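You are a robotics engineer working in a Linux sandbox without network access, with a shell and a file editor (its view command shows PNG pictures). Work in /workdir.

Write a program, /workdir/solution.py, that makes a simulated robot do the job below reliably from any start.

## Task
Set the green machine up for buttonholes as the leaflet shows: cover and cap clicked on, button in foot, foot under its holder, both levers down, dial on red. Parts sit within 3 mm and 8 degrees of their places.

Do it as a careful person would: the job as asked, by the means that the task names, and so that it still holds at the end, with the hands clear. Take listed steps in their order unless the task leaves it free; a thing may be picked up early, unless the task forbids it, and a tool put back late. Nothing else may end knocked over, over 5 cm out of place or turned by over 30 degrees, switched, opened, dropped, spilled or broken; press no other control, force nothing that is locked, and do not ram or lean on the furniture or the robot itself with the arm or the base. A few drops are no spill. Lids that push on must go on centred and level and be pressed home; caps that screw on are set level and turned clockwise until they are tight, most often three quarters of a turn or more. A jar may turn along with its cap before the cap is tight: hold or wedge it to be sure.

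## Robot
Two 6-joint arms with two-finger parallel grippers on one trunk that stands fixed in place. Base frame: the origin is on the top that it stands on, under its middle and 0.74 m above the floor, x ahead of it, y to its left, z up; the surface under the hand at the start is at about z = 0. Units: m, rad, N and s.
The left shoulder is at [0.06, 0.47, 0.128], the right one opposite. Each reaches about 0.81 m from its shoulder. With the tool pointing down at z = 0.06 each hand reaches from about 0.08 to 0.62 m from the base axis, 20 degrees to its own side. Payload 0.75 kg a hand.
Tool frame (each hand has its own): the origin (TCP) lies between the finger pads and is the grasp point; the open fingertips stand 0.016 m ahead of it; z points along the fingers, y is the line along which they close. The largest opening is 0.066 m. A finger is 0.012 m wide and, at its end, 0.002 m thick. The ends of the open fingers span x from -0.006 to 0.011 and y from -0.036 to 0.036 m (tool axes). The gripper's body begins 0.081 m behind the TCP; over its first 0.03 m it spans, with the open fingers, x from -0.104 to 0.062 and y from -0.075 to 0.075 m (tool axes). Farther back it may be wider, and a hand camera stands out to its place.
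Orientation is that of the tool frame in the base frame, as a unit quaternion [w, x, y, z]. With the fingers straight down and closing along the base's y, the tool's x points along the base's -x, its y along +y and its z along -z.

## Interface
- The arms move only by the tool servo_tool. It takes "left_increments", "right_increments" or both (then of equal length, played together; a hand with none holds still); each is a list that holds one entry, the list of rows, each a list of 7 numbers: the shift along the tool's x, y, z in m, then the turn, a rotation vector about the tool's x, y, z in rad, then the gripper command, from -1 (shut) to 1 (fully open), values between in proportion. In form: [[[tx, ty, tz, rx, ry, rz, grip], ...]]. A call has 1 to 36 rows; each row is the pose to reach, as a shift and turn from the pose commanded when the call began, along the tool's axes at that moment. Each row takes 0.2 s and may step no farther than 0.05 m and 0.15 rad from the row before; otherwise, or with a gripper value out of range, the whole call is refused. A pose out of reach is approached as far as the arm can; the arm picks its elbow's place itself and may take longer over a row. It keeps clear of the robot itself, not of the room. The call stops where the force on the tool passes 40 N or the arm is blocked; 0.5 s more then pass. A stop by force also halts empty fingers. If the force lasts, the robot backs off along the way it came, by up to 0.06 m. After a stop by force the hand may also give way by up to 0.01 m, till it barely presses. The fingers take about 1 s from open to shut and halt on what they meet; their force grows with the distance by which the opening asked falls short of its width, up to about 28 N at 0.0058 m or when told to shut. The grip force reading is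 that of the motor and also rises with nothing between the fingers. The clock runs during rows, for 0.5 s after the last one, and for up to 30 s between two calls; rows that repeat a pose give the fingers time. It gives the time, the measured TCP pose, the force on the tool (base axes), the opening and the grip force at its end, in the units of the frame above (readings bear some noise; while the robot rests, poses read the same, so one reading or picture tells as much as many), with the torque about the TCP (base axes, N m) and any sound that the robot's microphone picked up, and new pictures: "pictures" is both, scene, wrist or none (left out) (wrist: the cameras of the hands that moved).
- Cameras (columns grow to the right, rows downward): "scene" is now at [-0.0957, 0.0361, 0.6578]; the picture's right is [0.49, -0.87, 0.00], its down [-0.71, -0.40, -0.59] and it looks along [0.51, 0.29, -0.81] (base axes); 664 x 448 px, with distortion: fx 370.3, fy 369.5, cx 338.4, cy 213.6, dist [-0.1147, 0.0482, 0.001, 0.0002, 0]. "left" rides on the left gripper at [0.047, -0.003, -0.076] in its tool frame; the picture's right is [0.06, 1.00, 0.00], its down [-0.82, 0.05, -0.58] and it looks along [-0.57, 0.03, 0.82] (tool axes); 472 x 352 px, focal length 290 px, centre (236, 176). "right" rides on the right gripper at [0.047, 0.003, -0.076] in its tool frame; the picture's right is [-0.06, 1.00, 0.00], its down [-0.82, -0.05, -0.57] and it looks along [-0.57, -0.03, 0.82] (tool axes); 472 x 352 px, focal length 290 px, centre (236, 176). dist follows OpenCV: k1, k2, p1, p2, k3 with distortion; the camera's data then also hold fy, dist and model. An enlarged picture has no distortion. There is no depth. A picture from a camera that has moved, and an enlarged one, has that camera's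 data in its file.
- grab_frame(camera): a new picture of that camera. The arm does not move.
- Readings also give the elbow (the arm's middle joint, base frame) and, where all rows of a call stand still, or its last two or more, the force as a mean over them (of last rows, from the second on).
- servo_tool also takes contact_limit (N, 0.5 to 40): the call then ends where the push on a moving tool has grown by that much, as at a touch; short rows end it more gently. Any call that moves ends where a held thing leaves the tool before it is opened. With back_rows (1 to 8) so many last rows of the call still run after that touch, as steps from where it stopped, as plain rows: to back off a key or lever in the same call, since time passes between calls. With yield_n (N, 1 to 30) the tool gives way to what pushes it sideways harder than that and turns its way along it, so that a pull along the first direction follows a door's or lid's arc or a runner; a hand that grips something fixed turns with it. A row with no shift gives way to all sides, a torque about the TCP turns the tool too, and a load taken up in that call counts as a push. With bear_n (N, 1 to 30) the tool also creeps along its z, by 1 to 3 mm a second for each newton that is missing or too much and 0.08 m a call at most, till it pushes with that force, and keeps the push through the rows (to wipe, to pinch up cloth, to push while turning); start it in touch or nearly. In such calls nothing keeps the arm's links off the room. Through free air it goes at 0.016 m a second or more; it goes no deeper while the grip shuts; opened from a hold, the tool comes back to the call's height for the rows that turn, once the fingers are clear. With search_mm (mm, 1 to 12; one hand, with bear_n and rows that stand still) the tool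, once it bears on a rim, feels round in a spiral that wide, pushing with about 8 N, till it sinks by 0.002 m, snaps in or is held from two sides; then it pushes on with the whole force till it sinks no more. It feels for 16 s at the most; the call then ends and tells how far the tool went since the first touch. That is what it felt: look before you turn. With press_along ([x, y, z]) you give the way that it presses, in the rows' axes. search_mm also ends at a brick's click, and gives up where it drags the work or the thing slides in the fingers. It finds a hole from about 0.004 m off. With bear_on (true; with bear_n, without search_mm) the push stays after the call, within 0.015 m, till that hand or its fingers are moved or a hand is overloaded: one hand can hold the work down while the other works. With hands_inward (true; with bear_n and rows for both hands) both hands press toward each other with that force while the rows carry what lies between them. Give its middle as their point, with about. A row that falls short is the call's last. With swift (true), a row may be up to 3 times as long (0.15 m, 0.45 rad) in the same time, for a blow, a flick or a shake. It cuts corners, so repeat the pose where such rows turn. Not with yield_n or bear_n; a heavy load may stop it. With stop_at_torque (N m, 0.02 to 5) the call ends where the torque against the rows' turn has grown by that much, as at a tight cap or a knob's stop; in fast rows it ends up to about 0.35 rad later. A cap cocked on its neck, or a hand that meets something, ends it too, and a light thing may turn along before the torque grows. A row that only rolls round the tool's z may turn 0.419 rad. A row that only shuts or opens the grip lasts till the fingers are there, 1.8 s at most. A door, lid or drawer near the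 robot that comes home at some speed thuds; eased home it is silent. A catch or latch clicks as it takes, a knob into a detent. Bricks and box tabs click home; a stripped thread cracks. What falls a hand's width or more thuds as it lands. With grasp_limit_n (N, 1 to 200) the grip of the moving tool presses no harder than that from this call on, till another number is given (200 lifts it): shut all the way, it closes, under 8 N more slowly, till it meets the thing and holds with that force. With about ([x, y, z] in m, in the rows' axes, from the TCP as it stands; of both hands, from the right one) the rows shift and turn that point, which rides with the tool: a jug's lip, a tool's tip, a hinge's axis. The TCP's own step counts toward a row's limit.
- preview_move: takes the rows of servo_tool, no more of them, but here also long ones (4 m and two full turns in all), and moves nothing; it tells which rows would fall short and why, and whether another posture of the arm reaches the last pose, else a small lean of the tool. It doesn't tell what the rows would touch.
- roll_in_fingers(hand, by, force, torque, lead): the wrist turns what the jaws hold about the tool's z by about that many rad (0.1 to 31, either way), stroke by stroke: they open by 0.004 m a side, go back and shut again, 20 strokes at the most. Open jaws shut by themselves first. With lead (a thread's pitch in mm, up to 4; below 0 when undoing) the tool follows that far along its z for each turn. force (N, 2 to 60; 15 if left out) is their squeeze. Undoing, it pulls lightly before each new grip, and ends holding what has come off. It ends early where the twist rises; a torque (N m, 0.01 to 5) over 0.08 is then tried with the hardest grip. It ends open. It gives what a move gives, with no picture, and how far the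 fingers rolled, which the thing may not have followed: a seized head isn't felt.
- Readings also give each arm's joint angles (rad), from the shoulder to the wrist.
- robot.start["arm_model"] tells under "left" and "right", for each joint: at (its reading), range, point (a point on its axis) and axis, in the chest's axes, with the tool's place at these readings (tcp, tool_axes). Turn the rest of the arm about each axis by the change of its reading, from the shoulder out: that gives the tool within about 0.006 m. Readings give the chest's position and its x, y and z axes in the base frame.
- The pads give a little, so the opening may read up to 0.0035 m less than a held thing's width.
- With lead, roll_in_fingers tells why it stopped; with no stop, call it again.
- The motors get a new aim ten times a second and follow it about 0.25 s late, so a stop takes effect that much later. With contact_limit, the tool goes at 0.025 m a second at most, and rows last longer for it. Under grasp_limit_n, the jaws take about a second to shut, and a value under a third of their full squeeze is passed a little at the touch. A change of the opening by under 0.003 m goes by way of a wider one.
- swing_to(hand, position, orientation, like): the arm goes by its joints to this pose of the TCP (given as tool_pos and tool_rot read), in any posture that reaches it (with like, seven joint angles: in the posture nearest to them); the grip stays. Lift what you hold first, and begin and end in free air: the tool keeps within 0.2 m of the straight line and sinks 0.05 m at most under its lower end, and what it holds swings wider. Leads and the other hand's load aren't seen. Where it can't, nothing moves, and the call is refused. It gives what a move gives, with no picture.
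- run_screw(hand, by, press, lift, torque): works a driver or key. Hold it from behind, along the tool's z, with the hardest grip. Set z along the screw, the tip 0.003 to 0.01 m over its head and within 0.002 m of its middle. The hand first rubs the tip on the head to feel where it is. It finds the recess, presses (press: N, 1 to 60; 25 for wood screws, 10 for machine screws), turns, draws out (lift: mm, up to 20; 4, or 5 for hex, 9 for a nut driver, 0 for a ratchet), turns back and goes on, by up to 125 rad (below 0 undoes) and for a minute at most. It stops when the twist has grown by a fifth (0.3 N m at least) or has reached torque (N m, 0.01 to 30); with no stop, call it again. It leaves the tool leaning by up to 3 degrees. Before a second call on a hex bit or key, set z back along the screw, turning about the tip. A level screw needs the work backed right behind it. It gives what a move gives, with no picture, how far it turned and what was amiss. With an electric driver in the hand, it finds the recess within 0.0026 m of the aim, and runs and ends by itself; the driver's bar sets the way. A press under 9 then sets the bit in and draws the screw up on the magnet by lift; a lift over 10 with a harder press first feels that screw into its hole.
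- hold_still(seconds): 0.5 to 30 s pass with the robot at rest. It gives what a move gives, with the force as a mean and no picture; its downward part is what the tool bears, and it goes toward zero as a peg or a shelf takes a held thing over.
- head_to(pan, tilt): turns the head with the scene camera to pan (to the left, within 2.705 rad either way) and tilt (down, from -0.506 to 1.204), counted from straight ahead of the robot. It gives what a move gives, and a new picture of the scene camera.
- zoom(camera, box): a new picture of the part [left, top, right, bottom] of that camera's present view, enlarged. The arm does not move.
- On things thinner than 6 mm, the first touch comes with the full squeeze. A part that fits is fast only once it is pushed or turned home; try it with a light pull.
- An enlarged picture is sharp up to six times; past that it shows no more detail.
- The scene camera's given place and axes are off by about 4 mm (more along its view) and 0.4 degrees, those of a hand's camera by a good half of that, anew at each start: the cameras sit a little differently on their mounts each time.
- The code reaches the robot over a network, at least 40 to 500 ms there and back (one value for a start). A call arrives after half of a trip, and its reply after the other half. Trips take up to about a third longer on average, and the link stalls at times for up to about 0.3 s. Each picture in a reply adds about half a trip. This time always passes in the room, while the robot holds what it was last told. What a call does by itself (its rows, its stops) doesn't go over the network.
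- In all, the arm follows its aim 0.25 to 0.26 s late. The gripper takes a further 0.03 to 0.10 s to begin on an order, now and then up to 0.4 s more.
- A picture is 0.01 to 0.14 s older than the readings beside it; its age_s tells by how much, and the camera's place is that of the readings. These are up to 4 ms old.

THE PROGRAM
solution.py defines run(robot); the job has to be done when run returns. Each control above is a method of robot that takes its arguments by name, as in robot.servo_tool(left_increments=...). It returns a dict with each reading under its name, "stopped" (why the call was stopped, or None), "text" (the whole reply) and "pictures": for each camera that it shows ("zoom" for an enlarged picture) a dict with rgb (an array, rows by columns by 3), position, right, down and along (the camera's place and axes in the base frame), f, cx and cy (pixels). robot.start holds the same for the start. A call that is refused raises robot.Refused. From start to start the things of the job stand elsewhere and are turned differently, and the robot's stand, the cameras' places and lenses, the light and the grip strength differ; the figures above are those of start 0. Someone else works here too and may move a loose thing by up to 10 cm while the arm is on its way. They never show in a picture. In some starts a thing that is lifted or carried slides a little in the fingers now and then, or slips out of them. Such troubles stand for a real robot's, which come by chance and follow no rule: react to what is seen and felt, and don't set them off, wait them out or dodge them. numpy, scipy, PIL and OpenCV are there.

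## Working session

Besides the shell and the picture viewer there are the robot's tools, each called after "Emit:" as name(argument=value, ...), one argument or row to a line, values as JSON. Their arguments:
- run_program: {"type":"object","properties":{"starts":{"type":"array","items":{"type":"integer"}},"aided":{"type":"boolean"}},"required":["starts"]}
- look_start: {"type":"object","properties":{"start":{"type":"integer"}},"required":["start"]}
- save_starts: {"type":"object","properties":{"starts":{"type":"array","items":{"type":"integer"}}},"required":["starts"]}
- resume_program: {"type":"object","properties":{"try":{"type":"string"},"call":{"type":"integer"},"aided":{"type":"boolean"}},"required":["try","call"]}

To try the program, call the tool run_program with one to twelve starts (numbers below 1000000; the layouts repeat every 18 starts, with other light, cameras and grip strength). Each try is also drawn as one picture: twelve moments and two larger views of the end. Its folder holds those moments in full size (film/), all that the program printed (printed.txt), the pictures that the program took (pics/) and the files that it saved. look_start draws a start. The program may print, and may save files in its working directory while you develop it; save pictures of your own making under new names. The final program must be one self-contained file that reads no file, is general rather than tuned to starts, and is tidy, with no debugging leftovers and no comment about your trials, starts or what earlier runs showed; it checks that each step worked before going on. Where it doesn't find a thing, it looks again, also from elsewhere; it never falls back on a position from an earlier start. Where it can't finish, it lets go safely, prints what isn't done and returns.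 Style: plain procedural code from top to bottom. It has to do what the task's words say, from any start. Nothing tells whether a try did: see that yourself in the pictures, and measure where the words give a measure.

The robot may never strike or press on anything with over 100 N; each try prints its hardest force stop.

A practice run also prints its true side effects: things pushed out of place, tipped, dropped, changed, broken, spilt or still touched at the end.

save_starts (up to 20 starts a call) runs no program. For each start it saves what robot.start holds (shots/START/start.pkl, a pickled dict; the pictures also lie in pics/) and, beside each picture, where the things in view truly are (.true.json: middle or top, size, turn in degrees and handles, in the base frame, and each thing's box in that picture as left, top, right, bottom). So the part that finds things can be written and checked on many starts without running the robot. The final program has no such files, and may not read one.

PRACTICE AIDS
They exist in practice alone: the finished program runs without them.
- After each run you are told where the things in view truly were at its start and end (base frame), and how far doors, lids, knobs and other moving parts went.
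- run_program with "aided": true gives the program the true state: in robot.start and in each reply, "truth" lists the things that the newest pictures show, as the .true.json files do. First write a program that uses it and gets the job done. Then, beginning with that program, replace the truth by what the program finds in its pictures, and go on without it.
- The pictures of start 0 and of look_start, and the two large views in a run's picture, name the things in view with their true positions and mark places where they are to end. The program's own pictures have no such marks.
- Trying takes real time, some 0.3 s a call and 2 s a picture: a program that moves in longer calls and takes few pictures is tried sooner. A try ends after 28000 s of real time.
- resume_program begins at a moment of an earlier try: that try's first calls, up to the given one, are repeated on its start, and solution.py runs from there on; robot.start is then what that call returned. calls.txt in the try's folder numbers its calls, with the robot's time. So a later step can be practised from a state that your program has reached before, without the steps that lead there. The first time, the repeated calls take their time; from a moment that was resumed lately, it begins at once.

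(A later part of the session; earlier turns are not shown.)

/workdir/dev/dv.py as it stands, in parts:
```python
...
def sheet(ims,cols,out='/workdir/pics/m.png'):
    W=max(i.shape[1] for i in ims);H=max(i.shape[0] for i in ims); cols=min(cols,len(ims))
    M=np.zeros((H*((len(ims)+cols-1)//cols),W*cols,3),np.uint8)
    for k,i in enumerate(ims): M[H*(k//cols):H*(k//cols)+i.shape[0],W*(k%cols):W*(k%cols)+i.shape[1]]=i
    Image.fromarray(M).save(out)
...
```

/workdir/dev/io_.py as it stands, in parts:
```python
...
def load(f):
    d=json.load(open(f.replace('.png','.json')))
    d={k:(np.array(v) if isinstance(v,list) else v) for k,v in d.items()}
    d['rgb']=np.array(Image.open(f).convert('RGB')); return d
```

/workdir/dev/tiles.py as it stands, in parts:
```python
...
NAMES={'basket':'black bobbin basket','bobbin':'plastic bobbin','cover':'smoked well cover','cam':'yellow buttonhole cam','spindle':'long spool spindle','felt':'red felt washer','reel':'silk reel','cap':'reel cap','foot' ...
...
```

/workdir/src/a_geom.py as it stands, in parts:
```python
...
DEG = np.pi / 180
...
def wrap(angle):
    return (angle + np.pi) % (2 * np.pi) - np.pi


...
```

```bash
cd /workdir && cat src/d_parts.py src/e_machine.py dev/dv.py dev/tiles.py dev/base2.py dev/fing.py
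```

```text
# ---------------------------------------------------------------- the loose things
# Each has its origin under its middle and is turned as it sits on the machine, whose front faces -x.

def opposite(tone):
    return tuple(-c for c in tone)


def around(count, distance, height, first=0):
    return [(distance * np.cos(a), distance * np.sin(a), height) for a in first * DEG + np.arange(count) * 2 * np.pi / count]


def foot_edges():
    edges = [rectangle((-65.3, -10.5, 9), (-49.1, 10.5, 9), ANY, 1.5),
             circle((49.5, 0, 6.8), 10.4, span=(-48, 48)), circle((49.5, 0, 6.8), 10.4, span=(132, 228)),
             rectangle((-4, 10.5, 9), (0, 15, 9), step=1.5), rectangle((14, 10.5, 9), (18, 15, 9), step=1.5),
             line((-34.7, -2.5, 5), (-34.7, 2.5, 5), X, Z, LIGHT, 1), line((-33.3, -2.5, 5), (-33.3, 2.5, 5), -X, Z, LIGHT, 1)]
    for x, half, z, inside, face in ((65.5, 10, 6.8, -X, Z), (33.6, 10, 6.8, X, Z), (65.5, 10, 0, -X, X), (-65.3, 10, 0, X, -X),
                                     (13.7, 7, 2.9, X, Z), (-24.3, 7, 1.1, -X, Z), (-43.4, 7, 1.1, X, Z)):
        edges.append(line((x, -half, z), (x, half, z), inside, face))
    for side in (Y, -Y):
        for x0, x1, y, z, inside, face in ((-63, 64, 10.5, 0, -side, side), (-46, 31, 10.5, 4.45, -side, Z),
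                                           (-46, 31, 7.5, 4.45, side, Z), (-22, 13, 7.5, 0, side, -side),
                                           (34, 42, 10.5, 6.8, -side, Z), (57, 65, 10.5, 6.8, -side, Z)):
            edges.append(line((x0, y * side[1], z), (x1, y * side[1], z), inside, face, step=3.5))
    return edges


SHAPES = {
    'basket': model([circle((0, 0, 14), 17.25), circle((0, 0, 14), 12.2), circle((0, 0, 12.6), 10.7),
                     circle((0, 0, 0.5), 17.5, DARK, 'out'), limbs((0, 0), 1, 13, 17.5, DARK),
                     circle((0, -20.2, 5.3), 1.9, LIGHT), rectangle((-3.5, -22.8, 5.3), (3.5, -15, 5.3), step=1)],
                    [box((-3.5, 3.5), (-22.8, -17), (0, 5.3))], [drum(17.5, 0, 14)]),
    'bobbin': model([circle((0, 0, 12), 10), circle((0, 0, 12), 3.15, DARK), circle((0, 0, 0), 10, ANY, 'out'),
                     limbs((0, 0), 1.5, 10.5, 9.4, RED, 1.5)] + [circle(c, 1.95, RED, n=8) for c in around(6, 6.73, 12, 30)],
                    drums=[drum(10, 0, 12)]),
    'cover': model([rectangle((-21.7, -32.6, 2.5), (21.7, 32.6, 2.5), ANY, 1),
                    rectangle((-19.1, -13.1, 11), (-13.4, 13.1, 11), ANY, 1, 1.5),
                    line((-19.1, -13, 2.5), (-19.1, 13, 2.5), X, -X), line((-13.4, -13, 2.5), (-13.4, 13, 2.5), -X, X)],
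                   [box((-19.1, -13.4), (-13.1, 13.1), (0, 11)), box((-21.7, 21.7), (-32.6, 32.6), (1.3, 2.5))]),
    'cam': model([circle((0, 0, 15), 17.7), circle((0, 0, 15), 5.4, DARK, span=(-125, 125)), circle((0, 0, 5), 17.7, ANY, 'out'),
                  line((-3.3, -3.5, 15), (-3.3, 3.5, 15), X, Z, DARK, 1),
                  rectangle((-13.55, -7.95, 15), (-7.6, 7.95, 15), LABEL, 0.3, 1.5),
                  rectangle((-11.3, -5.65, 15), (-9.9, 5.65, 15), opposite(LABEL), 0.1, 2)]
                 + [circle((0, 0, 5), radius, YELLOW, span=(a + middle - 7, a + middle + 7), n=3)
                    for a in range(0, 360, 40) for radius, middle in ((24, 0), (21.6, 20))],
                 drums=[drum(17.7, 0, 15), drum(24, 0, 5)]),
    'spindle': model([circle((0, 0, 20.6), 13), circle((0, 0, 12.5), 13, ANY, 'out'), limbs((0, 0), 13, 20, 13, ANY, 1.5),
                      limbs((0, 0), 24, 88, 2.7), circle((0, 0, 90), 1.8), limbs((0, 0), 1, 11, 3.8, ANY, 1.5)],
                     drums=[drum(13, 12.5, 20.6), drum(2.7, 20, 90), drum(3.8, 0, 13)]),
    'felt': model([circle((0, 0, 4), 14), circle((0, 0, 4), 3.5, DARK), circle((0, 0, 0), 14, ANY, 'out')],
                  drums=[drum(14, 0, 4)]),
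    'reel': model([circle((0, 0, 54), 14.95), circle((0, 0, 54), 12.8, RED), circle((0, 0, 54), 5.4, opposite(RED)),
                   circle((0, 0, 52.9), 3.45, DARK), limbs((0, 0), 4, 50, 14.6, RED), circle((0, 0, 0), 15, ANY, 'out'),
                   circle((0, 0, 2.2), 14.6, ANY, 'out')], drums=[drum(15, 0, 54)]),
    'cap': model([circle((0, 0, 2.8), 14.1), circle((0, 0, 0), 14.1, ANY, 'out'), circle((0, 0, 15), 7.5),
                  circle((0, 0, 15), 3, DARK), limbs((0, 0), 4, 14, 8.1, ANY, 1.5)],
                 drums=[drum(8.1, 0, 15), drum(14.1, 0, 2.8)]),
    'foot': model(foot_edges(), [box((-65.5, -49), (-10.5, 10.5), (0, 9)), box((-49, 34), (7.5, 10.5), (0, 4.5)),
                                 box((-49, 34), (-10.5, -7.5), (0, 4.5)), box((33.6, 39), (-10.5, 10.5), (0, 6.8)),
                                 box((60, 65.5), (-10.5, 10.5), (0, 6.8)), box((13.7, 65.5), (-10.5, 10.5), (0, 2.9)),
                                 box((-4, 0), (10.5, 15), (0, 9)), box((14, 18), (10.5, 15), (0, 9))]),
    'button': model([circle((0, 0, 3), 9.95, BLUE), circle((0, 0, 5), 8)]
                    + [circle(c, 0.9, DARK, n=6) for c in around(4, 3.1, 4, 45)], drums=[drum(10, 0, 4.5)]),
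    'rest': model([rectangle((-22, -90, 5.6), (22, 90, 5.6), DARK, 2, 5), rectangle((-14.5, 47.5, 20), (14.5, 76, 20), ANY, 1),
                   circle((0, 62, 20), 4.3, DARK)],
                  [box((-22, 22), (-90, 90), (0, 5.6)), box((-14.5, 14.5), (47.5, 76), (0, 20)),
                   box((-16.2, 16.2), (-4.5, 4.5), (0, 14)), box((-16.2, 16.2), (-66.8, -57.8), (0, 14))]),
}


# ---------------------------------------------------------------- the machine
# Its origin is on the table under the middle of the well.

BED, FLOOR, TOP = 72.4, 55.5, 236.5
DIAL_AXIS, LIFTER_AXIS = np.array([-30.7, -194.1, 156]) * MM, np.array([22, -45, 151]) * MM
DIAL_TURN, LIFTER_TURN, TRIP_TRAVEL = 120 * DEG, 55 * DEG, 36 * MM

SHAPES['machine'] = model(
    [rectangle((-21.7, -32.8, BED), (21.7, 32.8, BED)), rectangle((-19.7, -30.8, BED - 2.7), (19.7, 30.8, BED - 2.7), DARK),
     circle((0, 0, 59.85), 20, LIGHT, span=(-70, 250)), circle((0, 0, 59.85), 17.8, DARK, span=(-70, 250)),
     circle((0, -27, 55.7), 1.9, LIGHT), rectangle((21.7, -33.1, BED), (65.2, 33.1, BED)),
     circle((57.1, -28.1, BED), 3), circle((57.1, 26, BED), 3),
     rectangle((12.7, -146.1, 182.2), (12.7, -46.1, 222.7), CREAM, 5, 4), rectangle((12.7, 1, 150.3), (12.7, 2.9, 226.7), DARK, 0.2, 4),
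     rectangle((-11.3, -230.1, 104.1), (-11.3, -158.2, 204.7), CREAM, 6, 4), disc((7.2, -12.1, 196.4), 10),
     rectangle((-11.3, -224.2, 165.1), (-11.3, -218, 177.4), RED),
     circle((45.2, -96.1, TOP + 0.3), 24.86, CREAM), circle((45.2, -96.1, TOP + 10.2), 5, span=(-120, 120)),
     circle((47, -190, TOP), 7.8), circle((47, -190, TOP), 4, DARK)]
    + [rectangle((26.1, y - 1, BED), (48, y + 1, BED), DARK) for y in (6.1, 2.05, -2.1, -6.15)],
    [box((-29, -21.7), (-243, 62), (0, BED)), box((21.7, 98), (-243, 62), (0, BED)),
     box((-29, 98), (32.8, 62), (0, BED)), box((-29, 98), (-243, -32.8), (0, BED)), box((-29, 98), (-40, 40), (0, FLOOR)),
     box((12.7, 82), (-236, 21), (172, TOP)), box((12.7, 82), (-45, 21), (142, TOP)), box((7.2, 13), (-21, -3), (187, 206)),
     box((-11.3, 82), (-236, -152), (BED, 220)), box((12, 82), (-262, -236), (150, 226)),
     box((29, 37), (-11, 4), (114, 142)), box((34, 45), (-2.5, 2.5), (83.5, 90)), box((43, 58), (-4, 15), (88, 108)),
     box((-9, 9), (62, 80), (0, 6))],
    [drum(5, TOP, TOP + 10.2, (45.2, -96.1)), drum(0.8, 92, 114, (32.5, 0)), drum(3.5, 108, 142, (48.5, 2))])

SHAPES['dial'] = model([rectangle((0, -1.25, 6), (0, 1.25, 18.2), RED, 0.2, 1), rectangle((0, -3.7, -18.2), (0, 3.7, 18.2), ANY, 1, 3)],
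                       [box((0, 14), (-5, 5), (-20, 20)), box((14, 19), (-19, 19), (-19, 19))])
SHAPES['lifter'] = model([line((-6.35, a, za), (-6.35, b, zb), inside, -X, CREAM) for a, za, b, zb, inside in (
    (-3, 5.7, -29, 5.7, -Z), (-3, -3.6, -29, -3.6, Z), (-29, 5.7, -52.5, 9.8, -Z), (-29, -3.6, -54.5, 0.5, Z), (-54.5, 1.5, -53.5, 9, Y))],
    [box((-6.5, 7), (-30, 0), (-3.6, 5.7)), box((-6.5, 7), (-54.5, -30), (-2, 8.5))])
SHAPES['trip'] = model([rectangle((71.1, 14, 134.5), (85.3, 45.2, 134.5), ANY, 1.5), line((71.1, 16, 126.5), (71.1, 43, 126.5), Z, -X, RED),
                        line((73, 45.2, 126.5), (83, 45.2, 126.5), Z, Y, RED)],
                       [box((71, 85.3), (14, 45.2), (126.5, 134.5)), box((78, 83), (11, 16), (114, 127))])


def control_pose(name, share):
    """A control's pose on the machine, that share of the way from its start to its end."""
    return {'dial': pose(DIAL_AXIS, X * DIAL_TURN * (share - 0.5)), 'lifter': pose(LIFTER_AXIS, X * LIFTER_TURN * share),
            'trip': pose(-Z * TRIP_TRAVEL * share)}[name]
import sys,glob,os,pickle,json; sys.path.insert(0,'/workdir/dev')
from io_ import load
from PIL import Image
import numpy as np
np.set_printoptions(suppress=True,precision=3,linewidth=160)
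for f in sorted(glob.glob('/workdir/src/[a-y]_*.py')): exec(compile(open(f).read(),f,'exec'))
def overlay(view,items,k=2,crop=None):
    im=cv2.resize(view['rgb'],None,fx=k,fy=k,interpolation=cv2.INTER_CUBIC)
    for (shape,T),col in zip(items,[(255,0,255),(0,255,255),(255,255,0),(0,255,0)]*9):
        _,px,n,t=outline(view,shape,T)
        for p in px: cv2.circle(im,tuple(np.round(((p+.5)*k-.5)*16).astype(int).tolist()),16,col,-1,cv2.LINE_AA,4)
    return im
def sheet(ims,cols,out='/workdir/pics/m.png'):
    W=max(i.shape[1] for i in ims);H=max(i.shape[0] for i in ims); cols=min(cols,len(ims))
    M=np.zeros((H*((len(ims)+cols-1)//cols),W*cols,3),np.uint8)
    for k,i in enumerate(ims): M[H*(k//cols):H*(k//cols)+i.shape[0],W*(k%cols):W*(k%cols)+i.shape[1]]=i
    Image.fromarray(M).save(out)
def lview(f):
    p=load(f); return make_view(p,camera_of(p))
def show(T): return f"{(T[:3,3]*1000).round(2)} {np.degrees(turn_of(T)).round(2)}"
def ortho(v,ax,val,r0,r1,k=8,T=np.eye(4),grid=10):
    """plane axis=val (mm); horizontal range r0 of the first other axis, vertical r1 (upwards)"""
    o=[i for i in range(3) if i!=ax]
    a=np.arange(r0[0],r0[1],np.sign(r0[1]-r0[0])/k); b=np.arange(r1[1],r1[0],-np.sign(r1[1]-r1[0])/k)
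    P=np.zeros((len(b),len(a),3)); P[...,ax]=val; P[...,o[0]]=a[None]; P[...,o[1]]=b[:,None]
    px=project(v,apply(T,P/1000)).astype(np.float32)
    im=cv2.remap(v['rgb'],px[...,0],px[...,1],cv2.INTER_CUBIC)
    im=np.clip(im*(170/np.percentile(im,90)),0,255).astype(np.uint8); g=im.copy()
    for t in range(-1000,1000,grid):
        if min(r0)<t<max(r0): c=int(abs(t-r0[0])*k); cv2.line(g,(c,0),(c,9999),(0,0,255)); cv2.putText(im,str(t),(c+1,12),0,.4,(255,255,0));cv2.putText(g,str(t),(c+1,12),0,.4,(255,255,0))
        if min(r1)<t<max(r1): c=int(abs(r1[1]-t)*k); cv2.line(g,(0,c),(9999,c),(0,0,255)); cv2.putText(im,str(t),(1,c-1),0,.4,(255,255,0));cv2.putText(g,str(t),(1,c-1),0,.4,(255,255,0))
    return cv2.addWeighted(im,.65,g,.35,0)
from calib import *
NAMES={'basket':'black bobbin basket','bobbin':'plastic bobbin','cover':'smoked well cover','cam':'yellow buttonhole cam','spindle':'long spool spindle','felt':'red felt washer','reel':'silk reel','cap':'reel cap','foot':'grey sliding foot','button':'coat button','rest':'small parts rest','leaflet':'buttonhole leaflet'}
def true_pose(n,T):
    t=T.get(NAMES[n])
    if t is None: return None
    P=pose([*t['centre'][:2],t['foot_top_z'][0]],Z*(t['yaw']+90)*DEG)
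    return P@pose({'basket':[0,0.0025,0],'foot':[0,-0.0022,0]}.get(n,[0,0,0]))
STARTS=[0,1,2,3,5,6,7,8,12,15,16,17]
def data(s):
    e=pickle.load(open(f'/workdir/runs/009_start{s}/log.pkl','rb'))[0]
    return [make_view(p,camera_of(p)) for p in e['pics'][1:]],e['truth']
if __name__=='__main__':
  out={}
  for s in STARTS:
    vs,T=data(s); E=[]; B=[]
    for n in SHAPES:
        P=true_pose(n,T)
        if P is not None:
            E.append((n,P))
    c=vs[0]['camera']; fr=freedoms(c[:3,3],0.005,0.008)
    # all parts as one model, self-occlusion resolved for this camera
    rows=[]
    for n,P in E:
        sh=SHAPES[n]; eye=apply(inv(P),c[:3,3]); e=sh['edges']; keep=(e[:,15]!=0)|~hidden(sh,e[:,:3].copy(),eye)
        rows.append(moved(e[keep],P))
    M=model(rows)
    F,m,_=max((fit(v,M,np.eye(4),fr,25) for v in vs[:4]),key=lambda f:f[1])
    F,m,left=refine(vs[:4],M,F,fr,None,(8,6,4,3,2,2,2))
    print(s,round(m,2),show(inv(F)@c@inv(pose(turn=c[:3,:3]))),(c[:3,3]*1000).round(1),' '.join(f"{n}:{refine(vs[:4],SHAPES[n],F@P,freedoms(P[:3,3],(.001,.001,0),0))[1]:.2f}" for n,P in E))
    out[s]=inv(F)@c
  pickle.dump(out,open('scenecams.pkl','wb'))
import pickle,time
np.set_printoptions(suppress=True,precision=3,linewidth=160)
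S={'cmd':{}, 'grip':{'left':1.0,'right':1.0},'log':[]}
def rd(h,r=None):
    r=r or S['r']; q=r[h+'_tool_rot']
    return pose(r[h+'_tool_pos'],Rotation.from_quat([*q[1:],q[0]]).as_matrix())
def begin(robot):
    S['robot']=robot; S['r']=robot.start
    for h in ('left','right'): S['cmd'][h]=rd(h)
def play(h,Ts,tag='',**kw):
    C=S['cmd'][h]; rows=[]
    for T in Ts:
        D=inv(C)@T; rows.append([*map(float,D[:3,3]),*map(float,turn_of(D)),S['grip'][h]])
    r=S['r']=S['robot'].servo_tool(**{h+'_increments':[rows]},**kw)
    S['cmd'][h]=rd(h) if r['stopped'] else Ts[-1]
    if r['stopped']: print(r['stopped'])
    S['log'].append(dict(h=h,tag=tag,cmd=Ts[-1],read=rd(h),q=r[h+'_joint angles'],f=r[h+'_ft_force'],tq=r[h+'_torque'],gap=r[h+'_finger_gap'],t=r['t']))
    return r
def path(A,B,step=0.03,turn=0.12):
    w=turn_of(B@inv(A)); d=B[:3,3]-A[:3,3]
    n=int(max(1,np.ceil(np.linalg.norm(d)/step),np.ceil(np.linalg.norm(w)/turn)))
    return [pose(A[:3,3]+d*k/n,pose(turn=w*k/n)[:3,:3]@A[:3,:3]) for k in range(1,n+1)]
def move(h,T,tag='',**kw):
    return play(h,path(S['cmd'][h],T)+[T],tag,**kw)
def P(p,heading,lean): return pose(p,tool_axes(heading*DEG,lean*DEG))
def zoomat(cam,u,v,k):
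    W,H=(664,448) if cam=='scene' else (472,352)
    w,h=W/k,H/k
    l=min(max(u-w/2,0),W-w); t=min(max(v-h/2,0),H-h)
    return S['robot'].zoom(camera=cam,box=[int(l),int(t),int(l+w),int(t+h)])['pictures']['zoom']
def snap(h,k=None,u=236,v=176):
    p=zoomat(h,u,v,k) if k else S['robot'].grab_frame(camera=h)['pictures'][h]
    S['log'][-1].setdefault('pics',[]).append(p); return p
def done(): pickle.dump(S['log'],open('log.pkl','wb'))
from calib import *
def build1(p,gap):
    g=type('o',(),p); E=[]
    for s in (1,-1):
        y=gap/2+g.y0
        E.append(line((g.xb,s*(y+g.t),16),(g.xb+g.ax*40,s*(y+g.t+g.ay*40),-24),(-1,0,0),ANY,DARK,2))
        E.append(line((g.xa,s*y,16),(g.xa-g.bx*50,s*(y+g.by*50),-34),(0,s,0),ANY,DARK,2))
        E.append(line((g.xa,s*y,g.zt),(g.xb,s*y,g.zt),(0,s,0),ANY,DARK,0.8))
    return model(E)
par=dict(xa=-3,xb=7,t=1.5,y0=0,ax=0.3,ay=0.33,bx=0.27,by=0.03,zt=16)
def tv(p,r,h):
    q=r[h+'_tool_rot']; T=pose(r[h+'_tool_pos'],Rotation.from_quat([*q[1:],q[0]]).as_matrix())
    return make_view(p,inv(T)@camera_of(p))
views=[];gaps=[];groups=[];n=0; cams={'left':[],'right':[]}
for s in range(18):
    r=pickle.load(open(f'../shots/{s}/start.pkl','rb'))
    for h in ('left','right'):
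        v=tv(r['pictures'][h],r,h); cams[h].append(np.r_[v['camera'][:3,3]*1000,np.degrees(turn_of(v['camera']))])
        if s<12: views.append(v);gaps.append(r[h+'_finger_gap']*1000);groups.append(n);n+=1
for h in cams: print(h,np.mean(cams[h],0),np.std(cams[h],0))
for run,g in (('007_start0',0),):
    for e in pickle.load(open(f'../runs/{run}/log.pkl','rb')):
        if e['tag']=='grip':
            p=e['pics'][0]; v=make_view(p,views[0]['camera'].copy()); views.append(v); gaps.append(e['gap']*1000); groups.append(g)
print(gaps[-5:])
# per-view gap: wrap through outline by giving each view its own shape
import calib
real=calib.outline
for v,g in zip(views,gaps): v['gap']=g
calib.outline=lambda v,sh,T: real(v,sh.setdefault(v['gap'],build1(sh['p'],v['gap'])) if v['gap'] not in sh else sh[v['gap']],T)
c0=[v['camera'].copy() for v in views]
sc={k:(0.02 if k in('ax','ay','bx','by') else 1) for k in par}
par=calibrate(lambda p:{'p':{k:p[k]*sc[k] for k in p}},{k:par[k]/sc[k] for k in par},views,groups=groups,sig=(0.0015,0.003),reaches=(14,12,10,8,6,5,4,3,2,2),fixed=('zt',))
par={k:par[k]*sc[k] for k in par}; print(par)
d=np.array([np.r_[(v['camera']-c)[:3,3]*1000,np.degrees(turn_of(v['camera']@inv(c)))] for v,c in zip(views[:24],c0)]); print(d.mean(0),d.std(0))
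sheet([overlay(v,[(build1(par,v['gap']),np.eye(4))],1) for v in views[:4]+views[-4:]],4)
```

```bash
cd /workdir/dev && cat > v1.py <<'E'
from tiles import *
s=int(sys.argv[1])
e=pickle.load(open(f'/workdir/runs/009_start{s}/log.pkl','rb'))[0]
print([ (p['rgb'].shape,round(p['f'])) for p in e['pics']])
sheet([p['rgb'] for p in e['pics']],3)
print(json.dumps(e['truth'])[:3000])
E
python v1.py 3; cat t.py; cat calib.py
```

```text
[((448, 664, 3), 330), ((447, 664, 3), 1108), ((447, 664, 3), 1097), ((447, 664, 3), 1114), ((447, 664, 3), 1112), ((447, 664, 3), 888)]
{"black bobbin basket": {"name": "black bobbin basket", "centre": [0.241, 0.406, 0.007], "size": [0.04, 0.035, 0.014], "yaw": -58.0, "tilt": 0, "foot_top_z": [0.0, 0.014]}, "plastic bobbin": {"name": "plastic bobbin", "centre": [0.148, 0.307, 0.006], "size": [0.02, 0.02, 0.012], "yaw": 166.0, "tilt": 0, "foot_top_z": [0.0, 0.012]}, "yellow buttonhole cam": {"name": "yellow buttonhole cam", "centre": [0.257, 0.253, 0.008], "size": [0.048, 0.048, 0.015], "yaw": -4.0, "tilt": 0, "foot_top_z": [0.0, 0.015]}, "long spool spindle": {"name": "long spool spindle", "centre": [0.156, 0.217, 0.047], "size": [0.026, 0.026, 0.09], "yaw": 9.0, "tilt": 0, "foot_top_z": [0.002, 0.092]}, "red felt washer": {"name": "red felt washer", "centre": [0.375, 0.34, 0.016], "size": [0.028, 0.028, 0.004], "yaw": -87.0, "tilt": 0, "foot_top_z": [0.014, 0.018]}, "silk reel": {"name": "silk reel", "centre": [0.238, 0.325, 0.027], "size": [0.03, 0.03, 0.054], "yaw": 42.0, "tilt": 0, "foot_top_z": [0.0, 0.054]}, "grey sliding foot": {"name": "grey sliding foot", "centre": [0.213, 0.093, 0.005], "size": [0.026, 0.131, 0.009], "yaw": 109.0, "tilt": 0, "foot_top_z": [0.0, 0.009]}, "coat button": {"name": "coat button", "centre": [0.378, 0.278,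 0.017], "size": [0.02, 0.02, 0.005], "yaw": -87.0, "tilt": 0, "foot_top_z": [0.014, 0.019]}, "smoked well cover": {"name": "smoked well cover", "centre": [0.142, 0.197, 0.006], "size": [0.065, 0.043, 0.011], "yaw": -123.0, "tilt": 0, "foot_top_z": [0.0, 0.011]}, "reel cap": {"name": "reel cap", "centre": [0.24, 0.166, 0.008], "size": [0.028, 0.028, 0.015], "yaw": 98.0, "tilt": 0, "foot_top_z": [0.0, 0.015]}, "green pattern dial": {"name": "green pattern dial", "centre": [0.285, -0.162, 0.156], "handles": [[0.28, -0.162, 0.156]], "moves": "turns", "axis": [1.0, 0.0, 0.0], "pivot": [0.292, -0.162, 0.156], "now": -60.0, "shut_open": [-60.0, 60.0]}, "red trip lever": {"name": "red trip lever", "centre": [0.383, 0.057, 0.132], "handles": [[0.383, 0.065, 0.13]], "moves": "slides", "axis": [0.0, 0.0, -1.0], "now": 0.0, "shut_open": [0.0, 0.036]}, "small parts rest": {"name": "small parts rest", "centre": [0.375, 0.34, 0.01], "size": [0.18, 0.044, 0.02], "yaw": -87.0, "tilt": 0, "foot_top_z": [0.0, 0.02]}, "buttonhole leaflet": {"name": "buttonhole leaflet", "centre": [0.533, 0.247, 0.133], "size": [0.42, 0.193, 0.265], "yaw": -86.0, "tilt": 0, "foot_top_z": [0.0, 0.265]}, "spare machine foot holder": {"name": "spare machine foot holder", "centre": [0.353, 0.032, 0.114], "moves": "slides", "axis": [0.0, 0.0, -1.0], "now": 0.0, "shut_open": [0.0, 0.009]}, "cream lifter lever": {"name": "cream lifter lever", "centre": [0.326, -0.038, 0.153], "handles": [[0.326, -0.059, 0.155]], "moves": "turns", "axis": [1.0, 0.0, 0.0], "pivot": [0.326, -0.013, 0.151], "now": 0.0, "shut_open": [0.0, 55.0]}}
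def run(robot):
  try:
    begin(robot); h='left'
    T={t['name']:t for t in robot.start['truth']}
    r=robot.head_to(pan=0.45,tilt=0.98); sv=make_view(r['pictures']['scene'],camera_of(r['pictures']['scene']))
    T.update({t['name']:t for t in r['truth']})
    tiles=[r['pictures']['scene']]
    for x,y in ((0.12,0.10),(0.14,0.38),(0.38,0.14),(0.38,0.42)):
        tiles.append(zoomat('scene',*project(sv,[x,y,0.0]),1150/sv['f']))
    tiles.append(zoomat('scene',*project(sv,[0.37,-0.04,0.15]),950/sv['f']))
    S['log'].append(dict(tag='tiles',pics=tiles,truth=T,keys=list(robot.zoom(camera='left',box=[0,0,472,352]).keys())))
    if 'long spool spindle' not in T:
        move(h,P([0.3,0.3,0.38],-40,10));r=move(h,P([0.42,0.12,0.33],-45,15),pictures='wrist'); S['log'][-1]['truth']=r['truth']
        print([(t['name'],t['centre']) for t in r['truth']])
  finally: done()
from dv import *
def calibrate(build,par,views,fixed=(),Ts=None,sig=(0.01,0.05),reaches=(8,6,5,4,3,3,2,2,2),groups=None,psig=3.0,extra=None):
    """free model params + free camera pose for each group of views"""
    names=[k for k in par if k not in fixed]; par=dict(par); p0=dict(par)
    groups=groups or list(range(len(views))); ng=max(groups)+1
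    Ts=Ts or [np.eye(4)]*len(views)
    cam0=[v['camera'].copy() for v in views]
    tot=np.zeros(6*ng)
    for reach in reaches:
        sh=build(par); shs=[build({**par,n:par[n]+1e-5}) for n in names]
        Js,W,C=[],[],[]
        for v,g,T in zip(views,groups,Ts):
            w,px,n,t=outline(v,sh,T)
            if len(w)==0: continue
            way,clear=nearest_edges(v,px,n,t,reach)
            J=np.zeros((len(w),len(names)+6*ng))
            for i,s in enumerate(shs):
                p2=outline(v,s,T)[1]
                if p2.shape==px.shape: J[:,i]=((p2-px)*n).sum(1)/1e-5*psig
            sg=sig[g] if isinstance(sig,list) else sig
            free=freedoms(v['camera'][:3,3],*sg)
            J[:,len(names)+6*g:len(names)+6*g+6]=(pixel_motion(v,w,free)*n[:,None]).sum(-1)
            Js.append(J);W.append(way);C.append(clear)
        J,way,clear=np.vstack(Js),np.concatenate(W),np.concatenate(C)
        x=np.r_[[(par[n]-p0[n])/psig for n in names],tot]; step=np.zeros(len(x))
        for sc in (reach/2,reach/3,reach/4,reach/4):
            wt=clear**2/(1+((way-J@step)/sc)**2)**2/max(1,reach/2)**2
            H=(J.T*wt)@J+np.eye(len(x)); step=np.linalg.solve(H,(J.T*wt)@way-x)
        for i,n in enumerate(names): par[n]+=step[i]*psig
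        tot+=step[len(names):]
        for v,g in zip(views,groups):
            sg=sig[g] if isinstance(sig,list) else sig
            tw=freedoms(v['camera'][:3,3],*sg)@step[len(names)+6*g:len(names)+6*g+6]
            v['camera']=displaced(v['camera'],-tw)
    sd=np.sqrt(np.diag(np.linalg.inv(H)))*psig
    print('median resid',np.median(np.abs(way-J@step)).round(2))
    print(', '.join(f'{n}={par[n]:.2f}'+(f'(±{sd[i]:.1f})' if sd[i]>0.25 else '') for i,n in enumerate(names)))
    return par
```

View /workdir/pics/m.png

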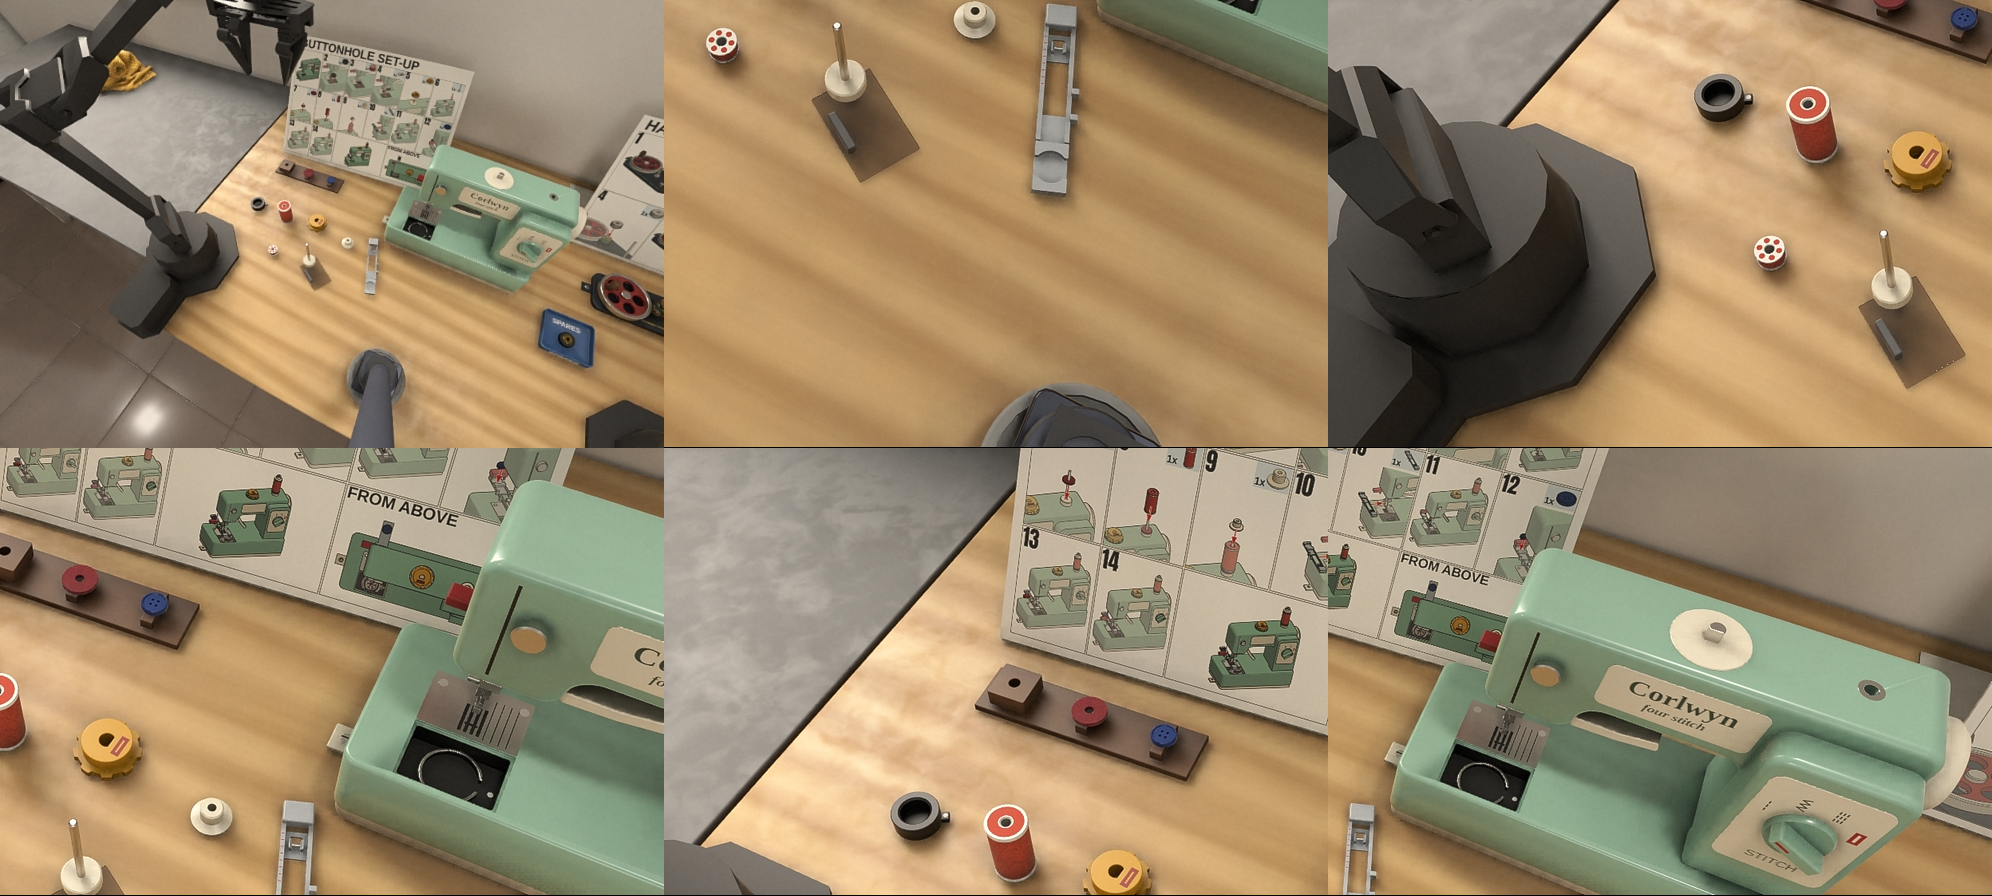

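```bash
cd /workdir/dev && cat > tr.py <<'E'
from tiles import *
for s in range(18):
    import glob
    T={}
    for f in glob.glob(f'/workdir/shots/{s}/pics/*.true.json'):
        d=json.load(open(f))
        for t in (d if isinstance(d,list) else d.get('things',d.get('truth',[]))): T[t['name']]=t
    print(s,' '.join(f"{n[:4]}({T[NAMES[n]]['centre'][0]*1000:.0f},{T[NAMES[n]]['centre'][1]*1000:.0f},{wrap((T[NAMES[n]]['yaw']+90)*DEG)/DEG:.0f})" if NAMES[n] in T else n+':-' for n in NAMES if n not in('felt','button')), [k for k in T if k not in NAMES.values() and 'moves' not in T[k]])
E
python tr.py
```

```text
0 bask(70,141,-51) bobb(296,265,-115) cove(366,203,107) cam(256,112,8) spin(238,234,-90) reel(350,494,147) cap(171,206,119) foot(218,332,111) rest(363,360,9) leaf(577,299,-1) []
1 bask(193,361,-92) bobb(310,367,8) cove(258,126,19) cam(302,254,133) spin(180,309,11) reel(373,181,123) cap(122,206,-89) foot(155,71,-99) rest(410,329,9) leaf(559,307,-1) []
2 bask(120,209,161) bobb(240,442,78) cove(232,231,-68) cam(232,363,136) spin(383,414,176) reel(307,212,-67) cap(311,266,-168) foot(243,82,-76) rest(376,283,-3) leaf(571,312,0) []
3 bask(241,406,32) bobb(148,307,-104) cove(142,197,-33) cam(257,253,86) spin(156,217,99) reel(238,325,132) cap(240,166,-172) foot(213,93,-161) rest(375,340,3) leaf(533,247,4) []
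4 bask(351,389,-176) bobb(208,95,102) cove(80,176,104) cam(421,472,-55) spin(201,527,94) reel(338,496,3) cap(162,249,35) foot(301,239,119) rest(448,299,-10) leaf(621,362,0) []
5 bask(221,449,120) bobb(396,292,87) cove(92,79,56) cam(451,206,-147) spin(156,309,35) reel(244,326,-123) cap(98,312,-1) foot(319,230,94) rest(396,410,-9) leaflet:- []
6 bask(155,236,99) bobb(489,465,164) cove(104,158,113) cam(142,-8,175) spin(79,225,31) reel(197,341,-27) cap(33,298,-73) foot(260,185,1) rest(348,307,18) leaf(543,193,6) []
7 bask(254,312,-89) bobb(306,263,12) cove(153,300,168) cam(383,157,-172) spin(426,471,28) reel(153,47,24) cap(438,246,-8) foot(231,144,117) rest(382,317,0) leaf(576,294,-1) []
8 bask(331,191,-3) bobb(286,357,-63) cove(281,280,174) cam(251,474,100) spin(203,274,-156) reel(395,129,-47) cap(165,342,89) foot(213,114,18) rest(365,320,-6) leaf(560,292,3) []
9 bask(228,374,-177) bobb(154,172,-99) cove(68,303,3) cam(383,462,-77) spin(166,52,65) reel(242,59,25) cap(227,192,103) foot(233,124,179) rest(370,306,-13) leaf(555,259,-6) []
10 bask(305,224,-48) bobb(250,334,162) cove(100,188,82) cam(204,469,166) spin(353,486,161) reel(422,495,143) cap(330,303,171) foot(259,66,46) rest(460,355,15) leaf(628,349,1) []
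11 bask(199,386,-133) bobb(203,252,-83) cove(363,463,82) cam(310,392,0) spin(255,403,97) reel(163,323,105) cap(371,176,-74) foot(231,158,-166) rest(391,318,3) leaf(554,208,4) []
12 bask(410,481,154) bobb(224,252,58) cove(133,195,36) cam(214,422,12) spin(139,201,45) reel(442,288,174) cap(216,126,-169) foot(196,314,173) rest(382,296,4) leaf(571,312,0) []
13 bask(173,315,130) bobb(284,388,171) cove(363,161,101) cam(44,322,122) spin(335,472,-67) reel(237,321,-176) cap(185,211,-11) foot(203,114,-179) rest(373,333,10) leaf(554,278,0) []
14 bask(229,181,-129) bobb(62,262,142) cove(121,101,168) cam(220,333,25) spin(289,226,114) reel(251,454,-90) cap(33,349,50) foot(366,161,-180) rest(414,344,1) leaf(556,297,1) []
15 bask(78,281,34) bobb(175,271,-63) cove(267,456,23) cam(371,464,50) spindle:- reel(65,344,-159) cap(161,92,65) foot(247,210,-3) rest(382,299,17) leaf(583,304,0) []
16 bask(245,124,160) bobb(348,215,44) cove(156,190,7) cam(80,190,87) spin(281,392,67) reel(199,46,174) cap(183,-18,98) foot(184,437,82) rest(432,317,0) leaf(600,285,-8) []
17 bask(70,343,109) bobb(411,426,177) cove(163,178,92) cam(276,394,55) spin(154,83,90) reel(264,268,-6) cap(382,475,-64) foot(342,165,167) rest(381,303,9) leaflet:- []
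```

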